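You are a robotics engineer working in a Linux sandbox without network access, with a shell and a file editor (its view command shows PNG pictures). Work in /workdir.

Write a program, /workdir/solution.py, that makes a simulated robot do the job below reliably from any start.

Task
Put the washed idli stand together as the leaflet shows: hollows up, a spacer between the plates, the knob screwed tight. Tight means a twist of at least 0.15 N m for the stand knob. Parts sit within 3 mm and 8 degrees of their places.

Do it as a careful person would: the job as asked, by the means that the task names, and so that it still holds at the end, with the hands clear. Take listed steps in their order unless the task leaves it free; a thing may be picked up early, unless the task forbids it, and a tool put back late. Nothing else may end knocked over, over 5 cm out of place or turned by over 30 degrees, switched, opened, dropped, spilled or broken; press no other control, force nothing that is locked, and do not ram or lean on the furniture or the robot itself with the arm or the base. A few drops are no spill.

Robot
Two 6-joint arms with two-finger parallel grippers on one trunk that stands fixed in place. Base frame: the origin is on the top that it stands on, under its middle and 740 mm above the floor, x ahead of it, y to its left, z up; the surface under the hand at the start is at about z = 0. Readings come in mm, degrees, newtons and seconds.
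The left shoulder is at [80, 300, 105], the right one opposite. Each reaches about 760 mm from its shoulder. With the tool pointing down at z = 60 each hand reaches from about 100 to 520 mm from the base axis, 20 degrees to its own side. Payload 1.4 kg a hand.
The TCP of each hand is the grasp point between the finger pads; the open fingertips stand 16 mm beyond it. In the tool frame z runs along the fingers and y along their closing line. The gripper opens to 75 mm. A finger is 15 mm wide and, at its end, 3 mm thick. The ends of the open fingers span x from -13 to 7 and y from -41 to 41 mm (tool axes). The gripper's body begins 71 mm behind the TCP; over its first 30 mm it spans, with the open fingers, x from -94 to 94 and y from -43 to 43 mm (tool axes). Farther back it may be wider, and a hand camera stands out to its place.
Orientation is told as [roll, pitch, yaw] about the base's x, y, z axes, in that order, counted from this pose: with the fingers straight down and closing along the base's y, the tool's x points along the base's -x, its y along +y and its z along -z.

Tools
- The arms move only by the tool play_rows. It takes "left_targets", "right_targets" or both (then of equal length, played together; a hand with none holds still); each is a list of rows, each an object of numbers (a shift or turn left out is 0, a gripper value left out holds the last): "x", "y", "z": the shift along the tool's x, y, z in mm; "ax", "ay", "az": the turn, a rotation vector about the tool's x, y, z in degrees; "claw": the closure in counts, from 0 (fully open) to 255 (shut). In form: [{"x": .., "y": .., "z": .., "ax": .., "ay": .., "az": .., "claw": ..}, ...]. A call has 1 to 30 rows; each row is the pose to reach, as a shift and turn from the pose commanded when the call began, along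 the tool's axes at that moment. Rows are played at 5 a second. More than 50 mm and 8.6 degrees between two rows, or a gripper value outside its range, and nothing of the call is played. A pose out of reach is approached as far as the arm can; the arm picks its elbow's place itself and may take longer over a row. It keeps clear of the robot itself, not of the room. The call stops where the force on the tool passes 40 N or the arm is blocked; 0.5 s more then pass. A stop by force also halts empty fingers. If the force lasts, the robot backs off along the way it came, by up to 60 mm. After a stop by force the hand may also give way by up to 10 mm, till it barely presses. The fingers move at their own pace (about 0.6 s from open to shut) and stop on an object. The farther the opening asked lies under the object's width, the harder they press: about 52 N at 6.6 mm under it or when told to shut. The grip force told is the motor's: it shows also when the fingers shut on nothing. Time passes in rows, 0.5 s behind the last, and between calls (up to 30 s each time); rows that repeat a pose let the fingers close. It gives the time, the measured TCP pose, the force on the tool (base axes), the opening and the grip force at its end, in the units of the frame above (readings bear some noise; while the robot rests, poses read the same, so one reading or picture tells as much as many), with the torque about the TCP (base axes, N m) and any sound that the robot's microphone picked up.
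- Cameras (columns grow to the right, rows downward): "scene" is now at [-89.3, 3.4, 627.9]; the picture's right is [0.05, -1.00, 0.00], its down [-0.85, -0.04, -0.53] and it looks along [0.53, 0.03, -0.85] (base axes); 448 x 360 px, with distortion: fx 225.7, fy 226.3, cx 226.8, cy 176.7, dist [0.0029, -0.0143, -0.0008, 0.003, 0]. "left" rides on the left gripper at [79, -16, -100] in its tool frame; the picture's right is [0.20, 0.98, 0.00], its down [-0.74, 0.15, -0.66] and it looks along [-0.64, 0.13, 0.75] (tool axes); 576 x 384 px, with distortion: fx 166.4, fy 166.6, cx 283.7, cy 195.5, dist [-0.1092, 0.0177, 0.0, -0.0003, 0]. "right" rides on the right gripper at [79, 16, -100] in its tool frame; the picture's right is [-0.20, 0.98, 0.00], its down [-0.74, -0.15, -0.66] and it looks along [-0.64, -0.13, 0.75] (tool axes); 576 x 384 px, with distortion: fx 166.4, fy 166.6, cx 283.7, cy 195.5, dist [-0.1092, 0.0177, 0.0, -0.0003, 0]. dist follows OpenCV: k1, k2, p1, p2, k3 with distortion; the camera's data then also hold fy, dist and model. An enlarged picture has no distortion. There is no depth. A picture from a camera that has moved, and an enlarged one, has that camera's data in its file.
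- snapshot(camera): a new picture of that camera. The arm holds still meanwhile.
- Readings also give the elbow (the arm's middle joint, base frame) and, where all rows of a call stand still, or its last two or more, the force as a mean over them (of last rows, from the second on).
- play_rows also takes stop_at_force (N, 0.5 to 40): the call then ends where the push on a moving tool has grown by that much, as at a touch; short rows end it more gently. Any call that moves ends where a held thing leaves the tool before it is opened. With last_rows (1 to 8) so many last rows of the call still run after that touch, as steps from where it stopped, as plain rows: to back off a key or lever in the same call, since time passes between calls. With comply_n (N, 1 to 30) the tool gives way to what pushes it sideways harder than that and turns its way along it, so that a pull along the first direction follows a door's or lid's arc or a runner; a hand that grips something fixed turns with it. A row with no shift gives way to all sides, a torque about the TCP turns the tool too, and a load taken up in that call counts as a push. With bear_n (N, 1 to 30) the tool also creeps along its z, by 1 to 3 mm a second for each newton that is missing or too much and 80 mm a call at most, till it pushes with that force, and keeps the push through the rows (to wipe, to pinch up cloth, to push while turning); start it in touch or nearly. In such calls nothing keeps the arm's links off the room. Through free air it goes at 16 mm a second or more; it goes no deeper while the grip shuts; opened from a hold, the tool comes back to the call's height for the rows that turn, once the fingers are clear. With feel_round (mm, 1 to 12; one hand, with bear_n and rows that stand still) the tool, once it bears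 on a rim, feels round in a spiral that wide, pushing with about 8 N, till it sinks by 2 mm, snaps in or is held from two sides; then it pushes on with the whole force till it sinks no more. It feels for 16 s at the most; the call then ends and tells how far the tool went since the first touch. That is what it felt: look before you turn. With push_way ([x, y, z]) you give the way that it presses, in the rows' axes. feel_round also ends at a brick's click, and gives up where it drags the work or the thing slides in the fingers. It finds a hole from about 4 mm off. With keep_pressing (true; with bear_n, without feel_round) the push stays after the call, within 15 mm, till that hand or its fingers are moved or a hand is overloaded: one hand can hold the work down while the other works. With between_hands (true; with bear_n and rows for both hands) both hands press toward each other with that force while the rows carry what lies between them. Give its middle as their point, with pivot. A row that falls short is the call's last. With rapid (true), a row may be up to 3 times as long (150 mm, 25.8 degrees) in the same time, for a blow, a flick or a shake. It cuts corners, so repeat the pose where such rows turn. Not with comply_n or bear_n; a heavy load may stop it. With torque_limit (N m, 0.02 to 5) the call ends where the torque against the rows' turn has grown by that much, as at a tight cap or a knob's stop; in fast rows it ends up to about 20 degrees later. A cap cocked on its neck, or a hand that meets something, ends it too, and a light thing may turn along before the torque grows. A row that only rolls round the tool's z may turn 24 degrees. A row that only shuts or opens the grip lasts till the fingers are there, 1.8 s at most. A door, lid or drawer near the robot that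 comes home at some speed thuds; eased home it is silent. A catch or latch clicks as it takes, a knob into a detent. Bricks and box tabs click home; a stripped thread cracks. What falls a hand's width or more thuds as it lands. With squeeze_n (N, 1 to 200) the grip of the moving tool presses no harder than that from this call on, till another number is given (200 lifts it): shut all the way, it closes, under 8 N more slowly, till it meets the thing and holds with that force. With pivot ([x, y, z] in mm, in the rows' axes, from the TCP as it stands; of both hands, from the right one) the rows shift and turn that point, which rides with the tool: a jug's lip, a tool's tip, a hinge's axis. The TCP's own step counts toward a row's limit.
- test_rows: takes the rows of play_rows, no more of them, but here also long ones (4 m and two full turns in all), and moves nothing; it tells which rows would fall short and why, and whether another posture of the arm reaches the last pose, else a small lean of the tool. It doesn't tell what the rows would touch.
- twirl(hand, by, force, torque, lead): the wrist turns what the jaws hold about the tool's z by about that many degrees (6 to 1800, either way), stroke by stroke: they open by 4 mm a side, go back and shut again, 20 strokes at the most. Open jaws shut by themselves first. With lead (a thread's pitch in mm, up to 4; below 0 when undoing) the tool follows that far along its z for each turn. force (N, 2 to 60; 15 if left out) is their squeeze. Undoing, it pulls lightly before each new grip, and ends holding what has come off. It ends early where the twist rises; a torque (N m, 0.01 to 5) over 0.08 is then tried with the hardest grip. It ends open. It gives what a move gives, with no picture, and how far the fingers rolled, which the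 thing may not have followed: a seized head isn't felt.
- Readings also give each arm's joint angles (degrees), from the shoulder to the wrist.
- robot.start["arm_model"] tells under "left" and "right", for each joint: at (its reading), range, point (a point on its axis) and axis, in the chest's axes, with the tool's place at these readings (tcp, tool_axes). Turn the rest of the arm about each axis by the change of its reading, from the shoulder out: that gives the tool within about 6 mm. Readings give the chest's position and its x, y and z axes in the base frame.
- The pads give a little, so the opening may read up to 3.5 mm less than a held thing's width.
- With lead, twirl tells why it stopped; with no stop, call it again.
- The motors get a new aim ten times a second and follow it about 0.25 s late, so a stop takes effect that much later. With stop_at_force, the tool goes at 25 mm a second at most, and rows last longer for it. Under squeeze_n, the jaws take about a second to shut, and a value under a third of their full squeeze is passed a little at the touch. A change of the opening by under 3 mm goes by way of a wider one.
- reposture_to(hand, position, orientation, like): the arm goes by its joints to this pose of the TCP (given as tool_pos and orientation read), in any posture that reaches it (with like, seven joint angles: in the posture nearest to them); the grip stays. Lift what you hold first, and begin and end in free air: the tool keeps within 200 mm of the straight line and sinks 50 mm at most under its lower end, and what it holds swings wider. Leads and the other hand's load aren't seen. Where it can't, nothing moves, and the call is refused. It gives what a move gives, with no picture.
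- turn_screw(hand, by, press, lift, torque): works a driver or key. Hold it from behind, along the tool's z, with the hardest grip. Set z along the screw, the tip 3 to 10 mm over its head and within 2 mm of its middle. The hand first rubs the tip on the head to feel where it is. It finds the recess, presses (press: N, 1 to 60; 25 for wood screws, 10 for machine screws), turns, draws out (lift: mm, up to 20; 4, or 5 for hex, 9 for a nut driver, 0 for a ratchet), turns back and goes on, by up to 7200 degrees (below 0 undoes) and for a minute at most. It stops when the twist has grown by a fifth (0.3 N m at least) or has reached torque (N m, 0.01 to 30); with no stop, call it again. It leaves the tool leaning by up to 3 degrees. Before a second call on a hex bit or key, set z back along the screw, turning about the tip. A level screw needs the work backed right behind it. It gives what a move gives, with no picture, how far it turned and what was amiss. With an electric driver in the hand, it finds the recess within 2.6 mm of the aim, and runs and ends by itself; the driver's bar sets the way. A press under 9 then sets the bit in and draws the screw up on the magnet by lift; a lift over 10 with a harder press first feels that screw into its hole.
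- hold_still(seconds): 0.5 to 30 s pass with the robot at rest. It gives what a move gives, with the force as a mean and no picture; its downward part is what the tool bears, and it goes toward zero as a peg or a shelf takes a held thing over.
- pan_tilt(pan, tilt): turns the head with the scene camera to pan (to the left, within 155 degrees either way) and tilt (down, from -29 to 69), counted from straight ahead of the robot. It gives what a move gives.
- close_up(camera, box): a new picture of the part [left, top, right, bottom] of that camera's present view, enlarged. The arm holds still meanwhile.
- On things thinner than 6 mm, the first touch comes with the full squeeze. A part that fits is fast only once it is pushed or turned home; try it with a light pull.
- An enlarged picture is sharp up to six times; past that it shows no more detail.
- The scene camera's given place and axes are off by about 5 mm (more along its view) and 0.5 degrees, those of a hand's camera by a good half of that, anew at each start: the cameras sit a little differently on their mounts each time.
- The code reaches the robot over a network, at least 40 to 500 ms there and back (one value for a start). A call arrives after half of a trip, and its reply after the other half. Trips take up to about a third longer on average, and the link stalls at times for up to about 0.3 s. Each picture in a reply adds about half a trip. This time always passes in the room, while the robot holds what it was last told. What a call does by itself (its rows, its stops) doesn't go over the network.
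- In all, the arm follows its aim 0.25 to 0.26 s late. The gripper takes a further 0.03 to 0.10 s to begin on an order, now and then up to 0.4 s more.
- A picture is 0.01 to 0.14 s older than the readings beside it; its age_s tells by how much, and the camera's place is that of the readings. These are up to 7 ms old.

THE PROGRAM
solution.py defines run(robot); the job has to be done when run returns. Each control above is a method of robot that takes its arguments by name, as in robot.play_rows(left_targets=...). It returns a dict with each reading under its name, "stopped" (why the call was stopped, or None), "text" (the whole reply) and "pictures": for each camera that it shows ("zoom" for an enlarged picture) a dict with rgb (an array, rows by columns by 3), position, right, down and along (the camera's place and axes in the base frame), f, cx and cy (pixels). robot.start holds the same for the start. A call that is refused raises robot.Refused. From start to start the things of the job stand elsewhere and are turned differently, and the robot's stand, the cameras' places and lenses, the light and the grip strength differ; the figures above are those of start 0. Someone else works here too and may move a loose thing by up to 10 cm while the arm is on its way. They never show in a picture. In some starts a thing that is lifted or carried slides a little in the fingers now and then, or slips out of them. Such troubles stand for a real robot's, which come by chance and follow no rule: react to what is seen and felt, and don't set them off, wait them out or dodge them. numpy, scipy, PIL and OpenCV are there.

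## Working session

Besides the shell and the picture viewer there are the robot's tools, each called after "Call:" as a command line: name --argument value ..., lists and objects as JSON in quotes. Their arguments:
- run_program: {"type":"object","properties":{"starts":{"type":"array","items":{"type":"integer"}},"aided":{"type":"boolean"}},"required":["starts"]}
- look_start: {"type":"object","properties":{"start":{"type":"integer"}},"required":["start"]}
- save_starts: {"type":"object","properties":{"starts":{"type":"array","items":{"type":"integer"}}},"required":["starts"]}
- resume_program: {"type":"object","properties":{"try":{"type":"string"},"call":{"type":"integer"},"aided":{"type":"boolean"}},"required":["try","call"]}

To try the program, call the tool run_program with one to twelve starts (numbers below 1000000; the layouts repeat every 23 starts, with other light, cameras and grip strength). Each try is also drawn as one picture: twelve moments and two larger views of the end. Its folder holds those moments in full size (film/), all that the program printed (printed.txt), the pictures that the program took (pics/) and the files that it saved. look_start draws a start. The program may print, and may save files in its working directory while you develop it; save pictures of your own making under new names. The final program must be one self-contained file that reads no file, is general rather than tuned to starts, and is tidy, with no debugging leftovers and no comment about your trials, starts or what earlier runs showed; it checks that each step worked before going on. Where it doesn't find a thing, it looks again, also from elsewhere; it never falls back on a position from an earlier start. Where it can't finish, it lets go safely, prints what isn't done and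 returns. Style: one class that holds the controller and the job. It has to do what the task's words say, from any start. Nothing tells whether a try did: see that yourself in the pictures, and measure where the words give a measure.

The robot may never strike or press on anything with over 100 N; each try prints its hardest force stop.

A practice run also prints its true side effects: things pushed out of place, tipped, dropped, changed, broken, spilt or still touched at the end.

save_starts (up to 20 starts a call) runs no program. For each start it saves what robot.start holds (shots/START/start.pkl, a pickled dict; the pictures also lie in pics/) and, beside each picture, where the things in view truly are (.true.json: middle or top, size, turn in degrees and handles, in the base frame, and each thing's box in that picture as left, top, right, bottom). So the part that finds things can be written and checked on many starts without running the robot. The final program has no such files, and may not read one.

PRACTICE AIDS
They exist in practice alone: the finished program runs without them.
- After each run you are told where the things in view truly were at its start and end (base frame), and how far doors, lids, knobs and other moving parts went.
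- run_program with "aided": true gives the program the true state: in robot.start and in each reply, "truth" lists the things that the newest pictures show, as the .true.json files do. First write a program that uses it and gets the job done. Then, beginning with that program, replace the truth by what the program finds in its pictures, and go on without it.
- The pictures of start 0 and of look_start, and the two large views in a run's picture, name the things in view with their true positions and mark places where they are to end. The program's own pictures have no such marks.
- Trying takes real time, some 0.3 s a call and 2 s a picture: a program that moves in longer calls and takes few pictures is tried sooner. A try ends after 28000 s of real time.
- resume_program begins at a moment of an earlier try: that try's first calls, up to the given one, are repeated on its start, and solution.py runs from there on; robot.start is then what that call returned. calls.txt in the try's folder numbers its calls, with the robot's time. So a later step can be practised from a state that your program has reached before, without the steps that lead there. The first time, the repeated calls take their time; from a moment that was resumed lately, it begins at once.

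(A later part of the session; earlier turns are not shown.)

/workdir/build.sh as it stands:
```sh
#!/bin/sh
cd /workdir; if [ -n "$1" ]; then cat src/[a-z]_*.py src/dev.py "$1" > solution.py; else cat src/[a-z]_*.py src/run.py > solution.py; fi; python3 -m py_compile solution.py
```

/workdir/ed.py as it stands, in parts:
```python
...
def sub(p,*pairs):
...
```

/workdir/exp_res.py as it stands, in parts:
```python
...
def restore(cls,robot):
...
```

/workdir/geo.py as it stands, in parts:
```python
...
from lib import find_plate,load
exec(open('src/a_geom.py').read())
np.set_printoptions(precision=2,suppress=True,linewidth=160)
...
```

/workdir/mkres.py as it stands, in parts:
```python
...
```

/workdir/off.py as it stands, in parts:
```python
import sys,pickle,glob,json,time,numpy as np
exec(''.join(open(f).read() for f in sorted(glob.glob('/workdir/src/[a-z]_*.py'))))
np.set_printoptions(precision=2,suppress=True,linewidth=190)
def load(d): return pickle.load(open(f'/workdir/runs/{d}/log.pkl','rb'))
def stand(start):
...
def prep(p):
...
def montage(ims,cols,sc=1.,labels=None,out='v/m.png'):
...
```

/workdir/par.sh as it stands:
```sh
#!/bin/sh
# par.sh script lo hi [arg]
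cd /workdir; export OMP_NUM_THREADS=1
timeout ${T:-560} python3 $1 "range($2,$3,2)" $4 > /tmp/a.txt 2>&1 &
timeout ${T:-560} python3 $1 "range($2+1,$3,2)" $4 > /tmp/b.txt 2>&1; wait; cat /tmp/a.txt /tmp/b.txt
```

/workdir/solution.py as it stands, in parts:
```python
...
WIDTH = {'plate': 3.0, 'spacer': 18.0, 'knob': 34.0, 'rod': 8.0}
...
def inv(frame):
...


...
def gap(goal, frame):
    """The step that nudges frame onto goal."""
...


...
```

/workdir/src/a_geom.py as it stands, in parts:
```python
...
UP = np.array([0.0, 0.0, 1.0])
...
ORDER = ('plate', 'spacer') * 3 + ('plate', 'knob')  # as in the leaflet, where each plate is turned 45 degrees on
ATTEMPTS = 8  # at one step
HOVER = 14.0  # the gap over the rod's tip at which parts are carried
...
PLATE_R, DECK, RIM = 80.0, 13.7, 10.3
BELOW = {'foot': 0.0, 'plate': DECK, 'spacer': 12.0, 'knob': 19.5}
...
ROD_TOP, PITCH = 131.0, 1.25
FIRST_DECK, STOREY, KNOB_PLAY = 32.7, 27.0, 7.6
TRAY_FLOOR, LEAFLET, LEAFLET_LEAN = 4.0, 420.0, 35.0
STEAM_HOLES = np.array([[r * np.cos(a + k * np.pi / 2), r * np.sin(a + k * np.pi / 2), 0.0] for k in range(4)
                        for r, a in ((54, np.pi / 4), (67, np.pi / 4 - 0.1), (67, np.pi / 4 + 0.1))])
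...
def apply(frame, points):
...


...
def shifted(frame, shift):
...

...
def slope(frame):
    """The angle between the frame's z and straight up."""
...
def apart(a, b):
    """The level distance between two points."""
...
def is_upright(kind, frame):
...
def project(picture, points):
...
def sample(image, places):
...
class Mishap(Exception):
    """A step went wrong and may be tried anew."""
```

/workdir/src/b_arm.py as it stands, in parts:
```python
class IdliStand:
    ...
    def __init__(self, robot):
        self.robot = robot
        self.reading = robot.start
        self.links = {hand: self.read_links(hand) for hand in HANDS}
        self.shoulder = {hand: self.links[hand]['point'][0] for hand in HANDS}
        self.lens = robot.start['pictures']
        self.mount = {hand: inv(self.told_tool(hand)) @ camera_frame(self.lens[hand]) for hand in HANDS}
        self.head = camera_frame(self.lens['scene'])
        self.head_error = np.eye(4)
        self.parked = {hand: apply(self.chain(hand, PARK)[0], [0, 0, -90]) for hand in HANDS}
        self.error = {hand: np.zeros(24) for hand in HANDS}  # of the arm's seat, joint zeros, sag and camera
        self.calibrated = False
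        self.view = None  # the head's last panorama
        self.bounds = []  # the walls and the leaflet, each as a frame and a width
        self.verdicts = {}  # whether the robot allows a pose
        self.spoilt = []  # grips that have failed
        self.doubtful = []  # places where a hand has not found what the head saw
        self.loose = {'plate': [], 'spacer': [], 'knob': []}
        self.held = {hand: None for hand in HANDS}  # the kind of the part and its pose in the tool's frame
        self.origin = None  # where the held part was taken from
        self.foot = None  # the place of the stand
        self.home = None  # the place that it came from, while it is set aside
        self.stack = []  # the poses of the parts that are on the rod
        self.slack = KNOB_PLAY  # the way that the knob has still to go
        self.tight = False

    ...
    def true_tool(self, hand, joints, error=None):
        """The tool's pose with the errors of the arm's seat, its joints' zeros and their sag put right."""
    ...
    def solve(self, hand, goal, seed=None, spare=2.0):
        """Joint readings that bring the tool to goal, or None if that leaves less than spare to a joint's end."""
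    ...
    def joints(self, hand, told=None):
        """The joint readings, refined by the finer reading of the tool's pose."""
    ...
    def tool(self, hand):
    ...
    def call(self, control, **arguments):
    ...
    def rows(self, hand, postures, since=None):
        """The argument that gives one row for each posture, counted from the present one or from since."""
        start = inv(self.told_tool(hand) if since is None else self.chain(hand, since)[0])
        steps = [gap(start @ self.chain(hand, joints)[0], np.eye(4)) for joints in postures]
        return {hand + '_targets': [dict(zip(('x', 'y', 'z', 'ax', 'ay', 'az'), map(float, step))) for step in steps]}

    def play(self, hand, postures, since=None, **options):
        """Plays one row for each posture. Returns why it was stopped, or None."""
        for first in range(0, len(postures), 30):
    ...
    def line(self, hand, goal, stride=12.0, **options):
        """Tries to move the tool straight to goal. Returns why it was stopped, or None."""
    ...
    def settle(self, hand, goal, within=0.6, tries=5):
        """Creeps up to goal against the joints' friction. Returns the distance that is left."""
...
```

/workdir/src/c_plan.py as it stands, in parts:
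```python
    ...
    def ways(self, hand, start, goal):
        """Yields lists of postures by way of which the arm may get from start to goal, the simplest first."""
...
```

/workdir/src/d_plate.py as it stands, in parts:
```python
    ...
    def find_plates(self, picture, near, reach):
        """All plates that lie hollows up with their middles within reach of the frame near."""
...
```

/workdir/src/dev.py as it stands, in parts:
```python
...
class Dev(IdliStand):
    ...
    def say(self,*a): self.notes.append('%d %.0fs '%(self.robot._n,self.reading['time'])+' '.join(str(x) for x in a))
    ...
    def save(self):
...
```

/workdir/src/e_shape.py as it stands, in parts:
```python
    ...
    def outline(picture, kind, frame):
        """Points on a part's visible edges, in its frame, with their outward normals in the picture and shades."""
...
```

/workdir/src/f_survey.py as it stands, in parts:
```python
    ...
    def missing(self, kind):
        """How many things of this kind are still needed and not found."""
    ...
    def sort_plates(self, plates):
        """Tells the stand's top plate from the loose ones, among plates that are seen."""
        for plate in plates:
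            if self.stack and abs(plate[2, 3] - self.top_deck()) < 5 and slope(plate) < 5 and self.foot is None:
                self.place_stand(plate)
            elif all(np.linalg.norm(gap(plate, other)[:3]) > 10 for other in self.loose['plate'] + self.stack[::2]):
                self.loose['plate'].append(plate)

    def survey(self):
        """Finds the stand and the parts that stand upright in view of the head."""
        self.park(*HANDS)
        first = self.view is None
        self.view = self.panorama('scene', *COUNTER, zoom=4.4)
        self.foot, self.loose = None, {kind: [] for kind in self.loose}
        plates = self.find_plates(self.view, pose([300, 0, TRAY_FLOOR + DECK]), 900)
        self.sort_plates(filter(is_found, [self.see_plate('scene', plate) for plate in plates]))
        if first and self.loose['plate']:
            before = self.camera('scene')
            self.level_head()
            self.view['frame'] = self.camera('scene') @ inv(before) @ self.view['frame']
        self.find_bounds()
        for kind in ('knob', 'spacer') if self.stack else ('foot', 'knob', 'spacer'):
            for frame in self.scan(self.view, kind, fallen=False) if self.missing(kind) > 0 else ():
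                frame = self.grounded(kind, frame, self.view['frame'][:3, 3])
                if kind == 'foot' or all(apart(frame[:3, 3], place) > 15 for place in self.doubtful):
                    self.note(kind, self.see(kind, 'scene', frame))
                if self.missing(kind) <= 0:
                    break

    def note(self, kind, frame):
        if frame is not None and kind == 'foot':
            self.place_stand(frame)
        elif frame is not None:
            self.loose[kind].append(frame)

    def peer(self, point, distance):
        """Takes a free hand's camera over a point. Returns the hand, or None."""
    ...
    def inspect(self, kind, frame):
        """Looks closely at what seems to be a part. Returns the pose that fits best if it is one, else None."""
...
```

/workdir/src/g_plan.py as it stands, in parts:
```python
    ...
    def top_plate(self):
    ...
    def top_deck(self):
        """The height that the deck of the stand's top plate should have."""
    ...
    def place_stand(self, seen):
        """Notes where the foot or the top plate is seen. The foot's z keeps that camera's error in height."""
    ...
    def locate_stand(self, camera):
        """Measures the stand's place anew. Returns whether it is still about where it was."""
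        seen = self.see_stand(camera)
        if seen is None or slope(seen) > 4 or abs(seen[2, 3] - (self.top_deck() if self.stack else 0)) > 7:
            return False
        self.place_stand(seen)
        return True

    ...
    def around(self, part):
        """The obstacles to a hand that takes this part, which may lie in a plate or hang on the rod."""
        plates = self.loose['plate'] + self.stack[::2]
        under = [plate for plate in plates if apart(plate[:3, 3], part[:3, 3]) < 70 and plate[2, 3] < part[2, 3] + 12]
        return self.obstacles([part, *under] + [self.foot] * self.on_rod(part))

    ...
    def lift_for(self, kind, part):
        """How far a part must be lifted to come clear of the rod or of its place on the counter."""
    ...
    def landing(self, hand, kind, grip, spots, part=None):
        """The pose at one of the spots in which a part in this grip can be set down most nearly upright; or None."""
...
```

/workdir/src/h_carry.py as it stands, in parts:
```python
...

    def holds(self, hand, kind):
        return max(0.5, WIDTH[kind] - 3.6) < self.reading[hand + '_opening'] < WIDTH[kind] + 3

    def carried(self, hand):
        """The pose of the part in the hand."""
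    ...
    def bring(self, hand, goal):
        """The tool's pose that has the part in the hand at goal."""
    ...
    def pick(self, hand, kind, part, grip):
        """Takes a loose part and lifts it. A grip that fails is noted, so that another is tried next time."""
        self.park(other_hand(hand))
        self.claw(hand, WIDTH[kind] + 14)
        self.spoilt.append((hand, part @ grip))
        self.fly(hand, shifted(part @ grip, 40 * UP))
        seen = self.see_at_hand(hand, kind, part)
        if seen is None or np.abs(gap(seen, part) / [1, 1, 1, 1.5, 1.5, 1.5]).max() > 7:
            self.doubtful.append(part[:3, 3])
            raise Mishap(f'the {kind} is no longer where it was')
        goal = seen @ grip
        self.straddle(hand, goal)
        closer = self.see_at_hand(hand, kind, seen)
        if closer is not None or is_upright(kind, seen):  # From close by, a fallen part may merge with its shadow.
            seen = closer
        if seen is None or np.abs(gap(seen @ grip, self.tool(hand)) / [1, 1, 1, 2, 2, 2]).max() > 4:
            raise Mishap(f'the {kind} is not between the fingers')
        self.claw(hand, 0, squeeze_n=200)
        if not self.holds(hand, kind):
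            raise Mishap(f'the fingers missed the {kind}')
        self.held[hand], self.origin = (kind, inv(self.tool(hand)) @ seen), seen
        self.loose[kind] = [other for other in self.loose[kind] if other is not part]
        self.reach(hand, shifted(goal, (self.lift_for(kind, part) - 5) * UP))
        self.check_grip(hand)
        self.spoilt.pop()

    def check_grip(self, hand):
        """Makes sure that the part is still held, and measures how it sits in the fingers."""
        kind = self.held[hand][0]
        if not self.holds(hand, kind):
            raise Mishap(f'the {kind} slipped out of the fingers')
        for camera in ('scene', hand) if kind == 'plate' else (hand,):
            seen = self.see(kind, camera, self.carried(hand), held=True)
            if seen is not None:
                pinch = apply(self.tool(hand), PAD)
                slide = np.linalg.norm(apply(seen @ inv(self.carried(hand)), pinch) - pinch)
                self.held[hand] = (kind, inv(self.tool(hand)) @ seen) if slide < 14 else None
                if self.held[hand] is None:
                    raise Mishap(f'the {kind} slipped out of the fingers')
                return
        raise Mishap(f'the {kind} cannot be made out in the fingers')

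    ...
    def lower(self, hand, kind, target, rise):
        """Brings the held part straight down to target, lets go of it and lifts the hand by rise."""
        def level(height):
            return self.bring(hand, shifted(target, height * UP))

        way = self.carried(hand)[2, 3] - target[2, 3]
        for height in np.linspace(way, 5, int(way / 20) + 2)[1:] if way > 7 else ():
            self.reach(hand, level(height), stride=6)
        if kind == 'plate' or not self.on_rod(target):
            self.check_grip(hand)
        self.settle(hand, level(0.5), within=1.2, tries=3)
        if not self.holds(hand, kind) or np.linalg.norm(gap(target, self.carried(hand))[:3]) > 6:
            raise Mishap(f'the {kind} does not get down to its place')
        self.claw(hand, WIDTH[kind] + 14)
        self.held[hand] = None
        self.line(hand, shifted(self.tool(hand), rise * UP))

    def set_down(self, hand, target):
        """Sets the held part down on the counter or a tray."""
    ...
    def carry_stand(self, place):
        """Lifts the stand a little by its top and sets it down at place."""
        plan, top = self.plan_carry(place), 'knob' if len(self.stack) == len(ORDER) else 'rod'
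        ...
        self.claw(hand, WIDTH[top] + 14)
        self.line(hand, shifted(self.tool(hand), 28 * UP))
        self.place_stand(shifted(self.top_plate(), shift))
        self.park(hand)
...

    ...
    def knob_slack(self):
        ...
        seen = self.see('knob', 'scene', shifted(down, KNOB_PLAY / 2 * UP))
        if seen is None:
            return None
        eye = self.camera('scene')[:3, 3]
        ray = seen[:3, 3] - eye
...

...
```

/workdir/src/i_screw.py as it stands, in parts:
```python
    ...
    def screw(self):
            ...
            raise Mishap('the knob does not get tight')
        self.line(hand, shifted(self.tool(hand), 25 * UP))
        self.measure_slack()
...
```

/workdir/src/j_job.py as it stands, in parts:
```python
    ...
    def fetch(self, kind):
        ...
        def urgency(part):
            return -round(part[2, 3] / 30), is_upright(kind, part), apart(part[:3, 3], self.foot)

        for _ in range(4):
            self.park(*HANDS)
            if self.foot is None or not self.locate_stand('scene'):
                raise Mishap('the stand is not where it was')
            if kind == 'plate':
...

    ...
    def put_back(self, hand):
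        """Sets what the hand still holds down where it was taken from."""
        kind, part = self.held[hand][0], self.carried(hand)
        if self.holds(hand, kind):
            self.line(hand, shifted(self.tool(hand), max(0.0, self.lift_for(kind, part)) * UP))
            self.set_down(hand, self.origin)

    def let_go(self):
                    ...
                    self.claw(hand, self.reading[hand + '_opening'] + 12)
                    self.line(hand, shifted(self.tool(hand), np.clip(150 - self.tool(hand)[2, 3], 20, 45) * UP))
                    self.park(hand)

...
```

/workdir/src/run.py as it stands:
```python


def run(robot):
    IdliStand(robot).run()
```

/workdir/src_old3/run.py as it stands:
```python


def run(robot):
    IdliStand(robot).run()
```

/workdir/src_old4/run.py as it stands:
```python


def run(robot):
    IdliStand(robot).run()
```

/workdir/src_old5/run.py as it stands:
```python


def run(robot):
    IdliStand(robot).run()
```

```bash
cd /workdir && cat > p1.py <<'E'
from ed import *
sub('a_geom.py','FIRST_DECK, STOREY, KNOB_PLAY = 32.7, 27.0, 7.6\n','FIRST_DECK, STOREY, KNOB_PLAY = 32.7, 27.0, 7.6\nROCK = 14.0  # degrees by which a plate can tip on the rod\n')
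sub('f_survey.py','''            if self.stack and abs(plate[2, 3] - self.top_deck()) < 5 and slope(plate) < 5 and self.foot is None:
                self.place_stand(plate)
''','''            fits = self.stack and self.foot is None and abs(plate[2, 3] - self.top_deck()) < 5
            if fits and slope(plate) < (ROCK if apart(plate[:3, 3], self.top_plate()[:3, 3]) < 50 else 5):
                self.place_stand(plate)
''',
'''        self.foot, self.loose = None, {kind: [] for kind in self.loose}
''','''        self.foot, self.loose, last = None, {kind: [] for kind in self.loose}, self.foot
''',
'''                if self.missing(kind) <= 0:
                    break

    def note(''','''                if self.missing(kind) <= 0:
                    break
        if self.foot is None and last is not None and self.is_covered(last):
            self.foot = last

    def is_covered(self, place):
        """Whether a loose plate lies over a stand at this place, and so may hide it."""
        return any(apart(plate[:3, 3], place) < 1.5 * PLATE_R for plate in self.loose['plate'])

    def note(''')
sub('g_plan.py','slope(seen) > 4 or abs','slope(seen) > ROCK or abs',
'''        under = [plate for plate in plates if apart(plate[:3, 3], part[:3, 3]) < 70 and plate[2, 3] < part[2, 3] + 12]
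''','''        under = [plate for plate in plates if apart(plate[:3, 3], part[:3, 3]) < 85 and plate[2, 3] < part[2, 3] + 12]
''')
sub('h_carry.py','''    def holds(self, hand, kind):''','''    def lift(self, hand, height):
        """Lifts the tool straight up, also where it has been pressing on something. Returns whether it got there."""
        return self.settle(hand, shifted(self.tool(hand), height * UP), within=6, tries=3) < 6

    def holds(self, hand, kind):''',
'''        self.line(hand, shifted(self.tool(hand), rise * UP))

    def set_down''','''        self.lift(hand, rise)

    def set_down''',
'''        self.line(hand, shifted(self.tool(hand), 28 * UP))
        self.place_stand''','''        self.lift(hand, 28)
        self.place_stand''')
sub('i_screw.py',"self.line(hand, shifted(self.tool(hand), 25 * UP))","self.lift(hand, 25)")
sub('j_job.py','''            return -round(part[2, 3] / 30), is_upright(kind, part), apart(part[:3, 3], self.foot)
''','''            raised = max(0.0, part[2, 3] - BELOW[kind] - TRAY_FLOOR)
            return -round(raised / 4), is_upright(kind, part), apart(part[:3, 3], self.foot)
''',
'''            if self.foot is None or not self.locate_stand('scene'):
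''','''            if self.foot is None or not (self.locate_stand('scene') or self.is_covered(self.foot)):
''',
'''        kind, part = self.held[hand][0], self.carried(hand)
        if self.holds(hand, kind):
            self.line(hand, shifted(self.tool(hand), max(0.0, self.lift_for(kind, part)) * UP))
            self.set_down(hand, self.origin)
''','''        kind = self.held[hand][0]
        if self.holds(hand, kind) and self.lift(hand, max(0.0, self.lift_for(kind, self.carried(hand)))):
            self.set_down(hand, self.origin)
''',
'''                    self.line(hand, shifted(self.tool(hand), np.clip(150 - self.tool(hand)[2, 3], 20, 45) * UP))
''','''                    self.lift(hand, np.clip(150 - self.tool(hand)[2, 3], 20, 45))
''')
E
python3 p1.py; grep -n "def on_rod" -A3 src/g_plan.py; cat runs/033_start61/printed.txt | cut -c1-140;  sed -n '/DROP/,$p' runs/033_start61/notes.txt | grep -v "peer\|see [a-z]* scene" | cut -c1-260 | head -70
```

```text
83:    def on_rod(self, part):
84-        return self.foot is not None and apart(part[:3, 3], self.foot) < 6
85-
86-    def lift_for(self, kind, part):
DROP knob [ 409.1 -169.1  184.1]
Trying again: the right arm was stopped on its way: slip.
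Trying again: the right arm finds no clear way.
Trying again: the right arm finds no clear way.
Trying again: the knob is not between the fingers.
Trying again: the knob is no longer where it was.
Trying again: the knob does not stand where it was set down.
Trying again: the knob is not between the fingers.
Not done, as the knob is no longer where it was. Still to do: put on a knob, tighten the knob.
479 503s DROP knob at [ 409.1 -169.1  184.1]
480 508s   SND ['heard: thud']
480 508s !! approach the right arm was stopped on its way: slip
480 508s let_go
484 514s survey
500 514s   = [260.6 -94.4   0.4] {'plate': '()', 'spacer': '()', 'knob': '()'} ['[ 208.  -647.5    0. ]/0', '[192.  542.5   0. ]/0', '[546. -52.   0.]/35']
500 514s knob_slack
502 514s search
502 514s inspect knob [391.1  27.   15.5]/75
506 559s   = inspect [392.1  26.1  16.3]/93
506 559s   = [260.6 -94.4   0.4] {'plate': '()', 'spacer': '()', 'knob': '([392.1  26.1  16.3]/93)'} ['[ 208.  -647.5    0. ]/0', '[192.  542.5   0. ]/0', '[546. -52.   0.]/35']
508 566s add knob
509 566s plan_righting knob [392.1  26.1  16.3]/93
527 566s   = plan_righting (right [-9.9 -0.1 13.4]/129 ([ 270. -300.    4.] [ 330. -300.    4.] [ 90. -80.   0.] [ 210. -300.    4.] [ 370. -260.    4.] [  90. -140.    0.] [ 410. -300.    4.] [110. -20.   0.]))
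527 566s shift knob [392.1  26.1  16.3]/93 right [-9.9 -0.1 13.4]/129 ([ 270. -300.    4.] [ 330. -300.    4.] [ 90. -80.   0.] [ 210. -300.    4.] [ 370. -260.    4.] [  90. -140.    0.] [ 410. -300.    4.] [110. -20.   0.])
527 566s pick right knob [392.1  26.1  16.3]/93 [-9.9 -0.1 13.4]/129
531 580s     see knob right  [392.1  26.1  16.3] -> [-1.9  2.   0.  -0.5 -0.6  3.1] q0.65
537 586s     see knob right  [390.2  28.1  16.4] -> [ 0.2  0.7  0.1  0.6  0.5 -1.2] q0.88
540 589s     see knob right held [389.4  27.3  43. ] -> [-0.6 -0.6  0.1  0.1 -0.1  0.2] q0.70
541 589s set_down right [ 270. -300.   26.]/19
583 589s !! set_down the right arm finds no clear way
583 589s let_go
584 602s set_down right [390.4  28.8  16.5]/93
586 604s lower right knob [390.4  28.8  16.5]/93
589 606s     see knob right held [388.6  28.9  18.9] -> [ 0.9 -0.8  0.1  0.3 -0.   0.7] q0.71
597 619s survey
613 619s   = [260.6 -94.4   0.4] {'plate': '()', 'spacer': '()', 'knob': '()'} ['[ 232.  -647.5    0. ]/0', '[192.  542.5   0. ]/0', '[546. -52.   0.]/35']
613 619s knob_slack
615 619s search
615 619s inspect knob [391.1  27.   15.5]/75
618 663s   = inspect [389.3  26.1  16.4]/92
618 663s   = [260.6 -94.4   0.4] {'plate': '()', 'spacer': '()', 'knob': '([389.3  26.1  16.4]/92)'} ['[ 232.  -647.5    0. ]/0', '[192.  542.5   0. ]/0', '[546. -52.   0.]/35']
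620 670s add knob
621 670s plan_righting knob [389.3  26.1  16.4]/92
641 670s   = plan_righting (right [-9.9 -0.1 13.6]/130 ([ 270. -300.    4.] [ 330. -300.    4.] [ 90. -80.   0.] [ 210. -300.    4.] [ 370. -260.    4.] [  90. -140.    0.] [ 410. -300.    4.] [110. -20.   0.]))
641 670s shift knob [389.3  26.1  16.4]/92 right [-9.9 -0.1 13.6]/130 ([ 270. -300.    4.] [ 330. -300.    4.] [ 90. -80.   0.] [ 210. -300.    4.] [ 370. -260.    4.] [  90. -140.    0.] [ 410. -300.    4.] [110. -20.   0.])
641 670s pick right knob [389.3  26.1  16.4]/92 [-9.9 -0.1 13.6]/130
645 685s     see knob right  [389.3  26.1  16.4] -> [ 0.   1.6 -0.  -0.3 -0.3 -2. ] q0.60
651 691s     see knob right  [389.3  27.7  16.4] -> [ 1.  -0.3  0.1  0.6  0.9 -1.2] q0.86
654 694s     see knob right held [390.7  26.1  44.4] -> [-3.3  2.3  0.5  0.5  0.2  0. ] q0.66
655 694s set_down right [ 270. -300.   26.]/19
697 694s !! set_down the right arm finds no clear way
697 694s let_go
698 706s set_down right [390.4  27.4  16.5]/93
700 708s lower right knob [390.4  27.4  16.5]/93
703 710s     see knob right held [390.6  27.1  20.8] -> [ 1.7 -3.1 -0.  -0.5 -0.2  0.2] q0.73
712 724s survey
728 724s   = [260.6 -94.4   0.4] {'plate': '()', 'spacer': '()', 'knob': '()'} ['[ 220.  -647.5    0. ]/0', '[192.  542.5   0. ]/0', '[546. -52.   0.]/35']
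728 724s knob_slack
730 724s search
730 724s inspect knob [393.1  27.   15.5]/75
734 768s   = inspect [391.9  25.6  16.4]/92
734 768s   = [260.6 -94.4   0.4] {'plate': '()', 'spacer': '()', 'knob': '([391.9  25.6  16.4]/92)'} ['[ 220.  -647.5    0. ]/0', '[192.  542.5   0. ]/0', '[546. -52.   0.]/35']
736 775s add knob
737 775s plan_righting knob [391.9  25.6  16.4]/92
752 775s   = plan_righting (right [-9.8 -0.  13.6]/130 ([ 270. -300.    4.] [ 330. -300.    4.] [ 90. -80.   0.] [ 210. -300.    4.] [ 370. -260.    4.] [  90. -140.    0.] [ 410. -300.    4.] [110. -20.   0.]))
752 775s shift knob [391.9  25.6  16.4]/92 right [-9.8 -0.  13.6]/130 ([ 270. -300.    4.] [ 330. -300.    4.] [ 90. -80.   0.] [ 210. -300.    4.] [ 370. -260.    4.] [  90. -140.    0.] [ 410. -300.    4.] [110. -20.   0.])
752 775s pick right knob [391.9  25.6  16.4]/92 [-9.8 -0.  13.6]/130
756 789s     see knob right  [391.9  25.6  16.4] -> [ 0.8 -2.8  0.1 -1.1 -0.3 -1. ] q0.37
763 796s     see knob right  [392.8  22.8  16.5] -> [-0.9  5.  -0.   1.3  0.8 -1.4] q0.88
763 796s !! pick the knob is not between the fingers
763 796s let_go
767 804s survey
783 804s   = [260.6 -94.4   0.4] {'plate': '()', 'spacer': '()', 'knob': '()'} ['[ 228.  -647.5    0. ]/0', '[192.  542.5   0. ]/0', '[546. -52.   0.]/35']
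783 804s knob_slack
785 804s search
785 804s inspect knob [393.1  27.   15.5]/75
788 848s   = inspect [391.9  25.6  16.4]/92
788 848s   = [260.6 -94.4   0.4] {'plate': '()', 'spacer': '()', 'knob': '([391.9  25.6  16.4]/92)'} ['[ 228.  -647.5    0. ]/0', '[192.  542.5   0. ]/0', '[546. -52.   0.]/35']
790 855s add knob
```

```bash
cd /workdir && python3 - <<'E'
from off import *
L=load('033_start61'); print(list(L['states']))
e=[e for e in L['log'] if e['n']==540][0]; print(e['held'],e['tool']['right'])
E
cat > exp.py <<'E'
def run(robot):
    s=restore(Dev,robot); s.view=None
    s.loose={k:[] for k in s.loose}
    s.call('hold_still',seconds=0.5)
    h='right'; print(s.joints(h))
    grip=np.array(GRIP); s.held[h]=('knob',grip)
    target=s.landing(h,'knob',inv(grip),[np.array([270.,-300,4])])
    print(target, s.solve(h,s.bring(h,target)), s.solve(h,s.bring(h,shifted(target,35*UP))))
    goal=s.solve(h,s.bring(h,shifted(target,35*UP)))
    for way in list(s.ways(h,s.joints(h),goal))[:30:5]:
        stops=[s.joints(h),*way,goal]
        fine = np.vstack([np.linspace(a, b, int(np.abs(b - a).max() / 2.5) + 2) for a, b in zip(stops, stops[1:])])
        P=fine[::-(len(fine) // 30 + 1)][::-1]
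        print(np.array(stops),len(P)); print(s.call('test_rows',**s.rows(h,P))['text'][:600])
E
python3 - <<'E'
from off import *
L=load('033_start61'); e=[e for e in L['log'] if e['n']==540][0]
open('exp.py','a').write('GRIP=%r\n'%(inv(e['tool']['right'])@e['seen']).tolist())
E
python3 mkres.py 033_start61 exp.py 508 && ./build.sh exp_res.py
```

```text
[119, 165, 208, 268, 307, 360, 404, 458, 508, 620, 736, 790, 832, 890, 924]
{'left': None, 'right': ('knob', array([[ 0.63,  0.03,  0.78, -5.  ],
       [ 0.01, -1.  ,  0.03, -0.68],
       [ 0.78, -0.01, -0.63, 15.87],
       [ 0.  ,  0.  ,  0.  ,  1.  ]]))} [[  0.27  -0.93  -0.25 394.12]
 [ -0.71  -0.36   0.61  13.93]
 [ -0.66   0.01  -0.75  51.64]
 [  0.     0.     0.     1.  ]]
states [119, 165, 208, 268, 307, 360, 404, 458, 508, 620, 736, 790, 832, 890, 924]
```

Call:
resume_program --try "033_start61" --call 540

```text
start 61: the program ran to its end; ended at 592 s after 8 calls; force stops 0; side effects: idli knob is still touched; picture: runs/034_start61/film.png
truly, at the start (base frame, mm): idli stand foot middle [261.0, -92.0, 65.0], turned 38.0 degrees; idli plate middle [277.0, 174.0, 16.0], turned -87.0 degrees; spacer sleeve middle [210.0, 316.0, 16.0], turned -24.0 degrees; idli plate middle [272.0, -307.0, 16.0], turned -69.0 degrees; spacer sleeve middle [127.0, -450.0, 12.0], turned -121.0 degrees; idli plate middle [432.0, 291.0, 16.0], turned -47.0 degrees; spacer sleeve middle [433.0, 439.0, 12.0], turned 56.0 degrees; idli plate middle [433.0, -416.0, 16.0], turned -29.0 degrees; stand knob middle [474.0, -252.0, 24.0], turned 139.0 degrees; green tray middle [355.0, 232.0, 6.0], turned -87.0 degrees; light green tray middle [353.0, -362.0, 6.0], turned -89.0 degrees; leaflet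 middle [645.0, -50.0, 133.0], turned -90.0 degrees
truly, at the end (base frame, mm): idli stand foot middle [261.0, -92.0, 65.0], turned 38.0 degrees; idli plate middle [261.0, -93.0, 58.0], turned -75.0 degrees; idli plate middle [260.0, -92.0, 31.0], turned -30.0 degrees; idli plate middle [261.0, -92.0, 112.0], turned -75.0 degrees; spacer sleeve middle [261.0, -92.0, 99.0], turned -30.0 degrees; idli plate middle [261.0, -92.0, 85.0], turned 60.0 degrees; stand knob middle [389.0, 28.0, 45.0], turned -160.0 degrees; green tray middle [355.0, 232.0, 6.0], turned -87.0 degrees; leaflet middle [645.0, -50.0, 133.0], turned -90.0 degrees; light green tray middle [353.0, -362.0, 6.0], turned -89.0 degrees
[ 34.4  34.2  78.7  53.7  48.7 -72.9]
[[  -0.3   -0.9   -0.1  270. ]
 [   0.9   -0.3    0.3 -300. ]
 [  -0.3    0.     0.9   26. ]
 [   0.     0.     0.     1. ]] [-26.3  15.1 120.3  67.3  67.6  38.8] [-26.3  11.6 115.8  75.3  67.5  38.8]
[[ 34.4  34.2  78.7  53.7  48.7 -72.9]
 [-26.3  11.6 115.8  75.3  67.5  38.8]] 23
right hand would fall short: row 23 (row 23: joint 6 at its end (1 is at the shoulder); short by 7.0 mm and 198.0 degrees; another posture of the arm reaches the last pose)
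[[ 34.4  34.2  78.7  53.7  48.7 -72.9]
 [-26.3  11.6 115.8  75.3  67.5  38.8]
 [-26.3  11.6 115.8  75.3  67.5  38.8]] 24
right hand would fall short: row 23 (row 23: joint 6 at its end (1 is at the shoulder); short by 7.0 mm and 198.0 degrees; another posture of the arm reaches the last pose)
[[ 34.4  34.2  78.7  53.7  48.7 -72.9]
 [ 33.   24.8  53.8  81.   47.1 -74.2]
 [-26.3  11.6 115.8  75.3  67.5  38.8]] 30
right hand would fall short: row 30 (row 30: joint 4, 6 at its end (1 is at the shoulder); short by 8.0 mm and 198.0 degrees; another posture of the arm reaches the last pose)
[[ 34.4  34.2  78.7  53.7  48.7 -72.9]
 [ 33.7  29.7  53.7  75.4  47.4 -73.2]
 [  0.   -5.   95.   65.   90.    0. ]
 [-26.3  11.6 115.8  75.3  67.5  38.8]
 [-26.3  11.6 115.8  75.3  67.5  38.8]] 21
right hand would fall short: row 21 (row 21: joint 6 at its end (1 is at the shoulder); short by 3.0 mm and 198.0 degrees; another posture of the arm reaches the last pose)
[[ 34.4  34.2  78.7  53.7  48.7 -72.9]
 [ 34.3  33.5  66.9  66.3  48.7 -73. ]
 [-26.3  -5.   95.   65.   90.    0. ]
 [-26.3   9.2 110.7  82.8  67.5  38.9]
 [-26.3  11.6 115.8  75.3  67.5  38.8]] 20
right hand would fall short: row 19 (row 19: joint 4 at its end (1 is at the shoulder); short by 5.0 mm and 224.0 degrees; another posture of the arm reaches the last pose)
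[[ 34.4  34.2  78.7  53.7  48.7 -72.9]
 [  0.  -20.  105.   45.   90.    0. ]
 [-26.3  11.6 115.8  75.3  67.5  38.8]] 24
right hand would fall short: row 24 (row 24: joint 6 at its end (1 is at the shoulder); short by 8.0 mm and 199.0 degrees; another posture of the arm reaches the last pose)
```

```bash
cd /workdir && cat > p1.py <<'E'
from ed import *
sub('b_arm.py','''for joints in postures]
        return {hand''','''for joints in postures]
        for before, step in zip(steps, steps[1:]):
            if step[3:] @ before[3:] < -120 ** 2:  # A turn past half a circle goes on the same way round.
                step[3:] *= 1 - 360 / np.linalg.norm(step[3:])
        return {hand''')
E
python3 p1.py; sed -n '/^790 855s/,$p' runs/033_start61/notes.txt | grep -v "peer\|survey\|knob_slack\|search\|plate'" | cut -c1-150 | head -60; cat > t40.py <<'E'
from off import *
from t5 import draw
import inspect; print(inspect.getsource(draw))
L=load('033_start61')
es=[e for e in L['log'] if e['n']>=750 and e['tag'].startswith('knob') and (e['cam']!='scene' or e['near'][2,3]<60)]
s=stand(L['start']); ims=[]
for e in es:
    p=prep(e['pic']); im=p['rgb'].copy()
    f=e['seen'] if e['seen'] is not None else e['near']
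    pts=s.outline(p,'knob',f)[0]
    for q in project(p,apply(f,pts)): cv2.circle(im,(int(q[0]),int(q[1])),1,(0,255,0) if e['seen'] is not None else (255,0,0),-1)
    ims.append(im)
montage(ims,4,.6,[f"{e['n']} {e['cam']} {e['tag']}" for e in es])
E
python3 t40.py
```

```text
790 855s add knob
791 855s     see plate scene  [260.6 -94.4 114.1] -> [ 0. -0. -0. -0. -0. -0.] 
791 855s plan_righting knob [391.9  25.6  16.4]/92
801 855s   = plan_righting (right [-9.8 -0.  13.6]/130 ([ 270. -300.    4.] [ 330. -300.    4.] [ 90. -80.   0.] [ 210. -300.    4.] [ 370. -260.    4
801 855s shift knob [391.9  25.6  16.4]/92 right [-9.8 -0.  13.6]/130 ([ 270. -300.    4.] [ 330. -300.    4.] [ 90. -80.   0.] [ 210. -300.    4.] [ 
801 855s pick right knob [391.9  25.6  16.4]/92 [-9.8 -0.  13.6]/130
805 868s     see knob right  [391.9  25.6  16.4] -> None q0.34
805 868s !! pick the knob is no longer where it was
805 868s let_go
826 876s     see plate scene  [260.6 -94.4 114.1] -> [-0. -0.  0. -0. -0. -0.] 
827 876s     see knob scene  [260.6 -94.4 137.4] -> None q0.06
827 876s inspect knob [393.1  27.   15.5]/75
830 919s   = inspect [392.1  25.6  16.4]/92
832 926s add knob
833 926s     see plate scene  [260.6 -94.4 114.1] -> [ 0. -0.  0. -0.  0. -0.] 
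833 926s plan_righting knob [392.1  25.6  16.4]/92
844 926s   = plan_righting (right [-10.1  -0.   13.2]/108 ([ 270. -300.    4.] [ 330. -300.    4.] [ 90. -80.   0.] [ 210. -300.    4.] [ 370. -260.  
844 926s shift knob [392.1  25.6  16.4]/92 right [-10.1  -0.   13.2]/108 ([ 270. -300.    4.] [ 330. -300.    4.] [ 90. -80.   0.] [ 210. -300.    4.]
844 926s pick right knob [392.1  25.6  16.4]/92 [-10.1  -0.   13.2]/108
848 940s     see knob right  [392.1  25.6  16.4] -> [-0.7  1.6  0.   2.7  1.1  1. ] q0.61
855 946s     see knob right  [391.4  27.2  16.5] -> [ 0.2  0.5  0.   1.8  0.5 -0.3] q0.72
858 950s     see knob right held [391.1  27.3  46.5] -> [-0.5 -1.1  3.9 -1.3 -0.5 -1.3] q0.58
859 950s set_down right [ 270.  -300.    26.3]/29
861 955s lower right knob [ 270.  -300.    26.3]/29
864 958s     see knob right held [ 271.4 -300.7   33.2] -> [ 0.  -0.5 -1.2  0.3 -1.7 -0.5] q0.63
871 966s     see knob scene  [ 270.  -300.    23.5] -> None q0.42
871 966s !! shift the knob does not stand where it was set down
871 966s let_go
888 966s     see knob scene  [ 281.2 -300.7   23.5] -> [-0.6  0.7 -0.  -0.   0.   0. ] q0.46
889 966s     see plate scene  [260.6 -94.4 114.1] -> [-0.  0.  0.  0.  0.  0.] 
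890 966s     see knob scene  [260.6 -94.4 137.4] -> None q0.07
890 966s add knob
891 966s     see plate scene  [260.6 -94.4 114.1] -> [ 0. -0. -0. -0. -0. -0.] 
892 966s pick right knob [ 280.6 -300.    23.5]/0 [-2.   0.  17.9]/158
896 985s     see knob right  [ 280.6 -300.    23.5] -> [-1.6 -2.9  0.1 -0.   0.  -0. ] q0.37
901 990s     see knob right  [ 279.  -302.9   23.5] -> None q0.33
901 990s !! pick the knob is not between the fingers
901 990s let_go
922 997s     see knob scene  [ 281.2 -300.7   23.5] -> [-0.6  0.7 -0.  -0.   0.   0. ] q0.47
923 997s     see plate scene  [260.6 -94.4 114.1] -> [ 0. -0. -0.  0. -0.  0.] 
924 997s     see knob scene  [260.6 -94.4 137.4] -> None q0.06
924 997s add knob
925 997s     see plate scene  [260.6 -94.4 114.1] -> [ 0. -0. -0. -0. -0. -0.] 
926 997s pick right knob [ 280.6 -300.    23.5]/0 [-1.7  1.  17.9]/158
930 1016s     see knob right  [ 280.6 -300.    23.5] -> None q0.34
930 1016s !! pick the knob is no longer where it was
930 1016s let_go
def draw(s,p,kind,F,size=None):
    im=p['rgb'].copy(); pts,n,sh=s.outline(p,kind,F); P=project(p,apply(F,pts)); c=project(p,F[:3,3]); sc=s.scale(p,F); r=(size or {'foot':75,'spacer':24,'knob':34}[kind])*sc; k=100/r
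    im=cv2.warpAffine(im,np.array([[k,0,100-k*c[0]],[0,k,100-k*c[1]]]),(200,200),flags=cv2.INTER_CUBIC)
    for q in (P-c)*k+100: cv2.circle(im,(int(q[0]*16),int(q[1]*16)),10,(255,0,0),-1,cv2.LINE_AA,4)
    return im
```

View /workdir/v/m.png

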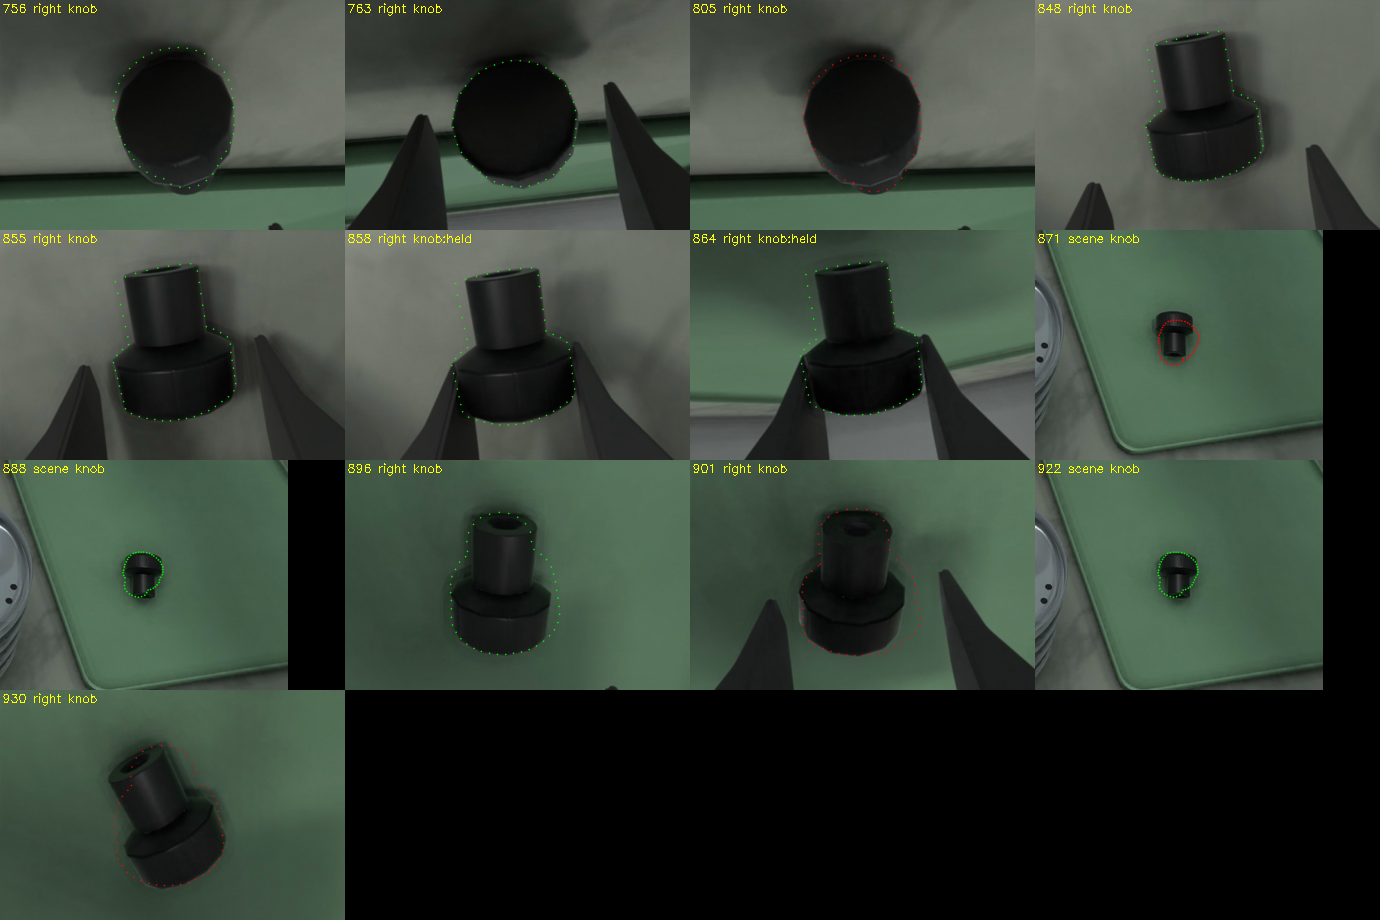

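```bash
cd /workdir && cat > p1.py <<'E'
from ed import *
sub('a_geom.py','ATTEMPTS = 8 ','ATTEMPTS = 12 ')
sub('b_arm.py')
sub('j_job.py','''        if seen is None:
            raise Mishap(f'the {kind} does not stand''','''        if seen is None:
            self.doubtful.append(standing[:3, 3])
            raise Mishap(f'the {kind} does not stand''')
sub('h_carry.py','''.max() > 4:
            raise Mishap(f'the {kind} is not between''','''.max() > 4:
            self.doubtful.append(part[:3, 3])
            raise Mishap(f'the {kind} is not between''')
sub('a_geom.py','# places where a hand has not found what the head saw','# places where a part has turned out not to be as it seemed')
E
python3 p1.py; ./build.sh; awk 'length>120' solution.py; ./par.sh dry.py 23 39 2>&1 | cut -c1-200
```

```text
!!SUB /workdir/src/a_geom.py 0 '# places where a hand has not found what the head saw'
23 L0 v9 v8 <stand to [430. -35.]> pR sR pL sL pL sL pL kR  31s
25 L2 v8 v9 pL SHIFT spacer sR down[ 210. -140.]/26 sR pR sR <plate to [448. 356.]> pL sL pR kR  27s
27 L4 v9 v8 <plate to [189. 440.]> pL sL pL sL pL sR pR kL  25s
29 L6 v8 v9 pR sR pR sR pL sL pR <stand to [331. -49.]> kR  27s
31 L8 v8 v9 pR SHIFT spacer sR down[ 150. -100.]/16 sR pL sR <plate to [ 403. -474.]> pL sL pR kR  30s
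33 L10 v9 v8 pL sL pL sL pL sR pR <stand to [344.  21.]> kR  27s
35 L12 v9 v9 <plate to [ 284. -276.]> pR sR pL sL pR sL pL kR  21s
37 L14 v9 v8 pL <spacer to [289. 265.]> sL pL sR pR sL pL kR  20s
24 L1 v9 v9 pR sL pL <spacer to [ 154. -549.]> sL pR sR pL kR  25s
26 L3 v10 v9 pR sR pL sL pR sR <plate to [499. 288.]> pL kR  24s
28 L5 v8 v9 pR sR pR sR pL <stand to [363. -71.]> sL pL kR  20s
30 L7 v8 v9 <plate to [ 215. -262.]> pR sR pR sR pR sL pL kR  25s
32 L9 v10 v8 pL sL pR sL pL sL pL <knob to [ 437. -220.]> kR  27s
34 L11 v9 v9 <plate to [ 285. -301.]> pR sL pR sL pR sR pL kR  21s
36 L13 v9 v10 pR sR pR <spacer to [453. -61.]> sR pR sR pL kR  23s
38 L15 v9 v9 pR <stand to [ 329. -122.]> sR pR sL pR sL pL kR  20s
```

```bash
cd /workdir && cat > t41.py <<'E'
# regression of see_plate on logged pictures: new find_plates vs logged results
from off import *
import random
random.seed(1); n=bad=new=0; t0=time.time(); worst=0
for d in sorted(glob.glob('runs/028_*'))[::2]+['runs/033_start60','runs/033_start64']:
    L=load(d[5:]); s=stand(L['start'])
    es=[e for e in L['log'] if e['tag'].startswith('plate')]
    for e in [e for e in es if e['seen'] is None]+random.sample(es,25):
        P=s.find_plates(prep(e['pic']),e['near'],30); p=min(P,key=lambda p:np.linalg.norm(gap(p,e['near'])[:3]),default=None); n+=1
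        if (p is None)!=(e['seen'] is None): print(d,e['n'],e['cam'],e['tag'],'was',e['seen'] is not None,None if p is None else gap(p,e['near']))
        elif p is not None: worst=max(worst,np.abs(gap(p,e['seen'])).max())
print(n,worst,time.time()-t0)
E
python3 t41.py
```

```text
Traceback (most recent call last):
  File "/workdir/t41.py", line 8, in <module>
    for e in [e for e in es if e['seen'] is None]+random.sample(es,25):
                                                  ~~~~~~~~~~~~~^^^^^^^
ValueError: Sample larger than population or is negative
```

```bash
cd /workdir && sed -i 's/random.sample(es,25)/random.sample(es,min(25,len(es)))/' t41.py && python3 t41.py; cat > p1.py <<'E'
from ed import *
sub('b_arm.py','# places where a hand has not found what the head saw','# places where a part has turned out not to be as it seemed')
E
grep -n "doubtful = " src/*.py; ls src; python3 - <<'E'
import re,glob
for f in glob.glob('/workdir/src/[a-z]_*.py'):
    s=open(f).read()
    if 'places where a hand has not found' in s:
        open(f,'w').write(s.replace('places where a hand has not found what the head saw','places where a part has turned out not to be as it seemed')); print(f)
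E
grep -n "ROCK =\|ATTEMPTS =\|def lens_of\|permutations,\|half a circle" src/*.py
```

```text
253 0.15674904471548246 21.707327365875244
src/b_arm.py:20:        self.doubtful = []  # places where a hand has not found what the head saw
a_geom.py
b_arm.py
base.py
c_plan.py
d_plate.py
dev.py
e_shape.py
f_survey.py
g_plan.py
h_carry.py
i_screw.py
j_job.py
kin.py
run.py
/workdir/src/b_arm.py
src/a_geom.py:4:from itertools import islice, permutations, product, takewhile
src/a_geom.py:21:ATTEMPTS = 12  # at one step
src/a_geom.py:36:ROCK = 14.0  # degrees by which a plate can tip on the rod
src/a_geom.py:175:def lens_of(picture):
src/b_arm.py:121:            if step[3:] @ before[3:] < -120 ** 2:  # A turn past half a circle goes on the same way round.
```

```bash
cd /workdir && cat > dropdbg.py <<'E'
class Drop(Dev):
    armed=False
    def approach(s,hand,kind):
        s.armed = len(s.stack) in s.which
        if s.armed: s.which.remove(len(s.stack))
        return super().approach(hand,kind)
    def play(s,hand,postures,since=None,**o):
        if s.armed and s.held[hand] is not None:
            s.armed=False
            i=min(27,max(3,int(round(s.rng.uniform(.45,1.)*len(postures)))))
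            P=(list(postures)+[postures[-1]]*3)[:i+1]
            rows=s.rows(hand,P)[hand+'_targets']
            for r in rows[i-2:]: r['claw']=int(round(255*(1-(WIDTH[s.held[hand][0]]+2.8)/75)))
            at=(s.true_tool(hand,P[-1])@s.held[hand][1])[:3,3]
            msg='DROP %s #%d row %d/%d at z %.0f, %.0f from the rod'%(s.held[hand][0],len(s.stack),i,len(postures),at[2],apart(at,s.foot))
            s.say(msg); print(msg)
            s.call('play_rows',**{hand+'_targets':rows+[rows[-1]]*2})
            return 'slip'
        return super().play(hand,postures,since,**o)
    def add(s,kind):
        super().add(kind)
        if len(s.stack)==7: s.tight=True; s.home=None
ATTEMPTS=4
def run(robot):
    s=Drop(robot)
    s.rng=np.random.default_rng(int(robot.start['pictures']['scene']['rgb'].sum())+SALT)
    s.which=list(s.rng.choice(WHICH,2,replace=False))
    try: s.run()
    except Exception: s.say(traceback.format_exc()); raise
    finally: s.save()
SALT=1; WHICH=[0,2,4,6]
E
./build.sh dropdbg.py
```

```text
(no output)
```

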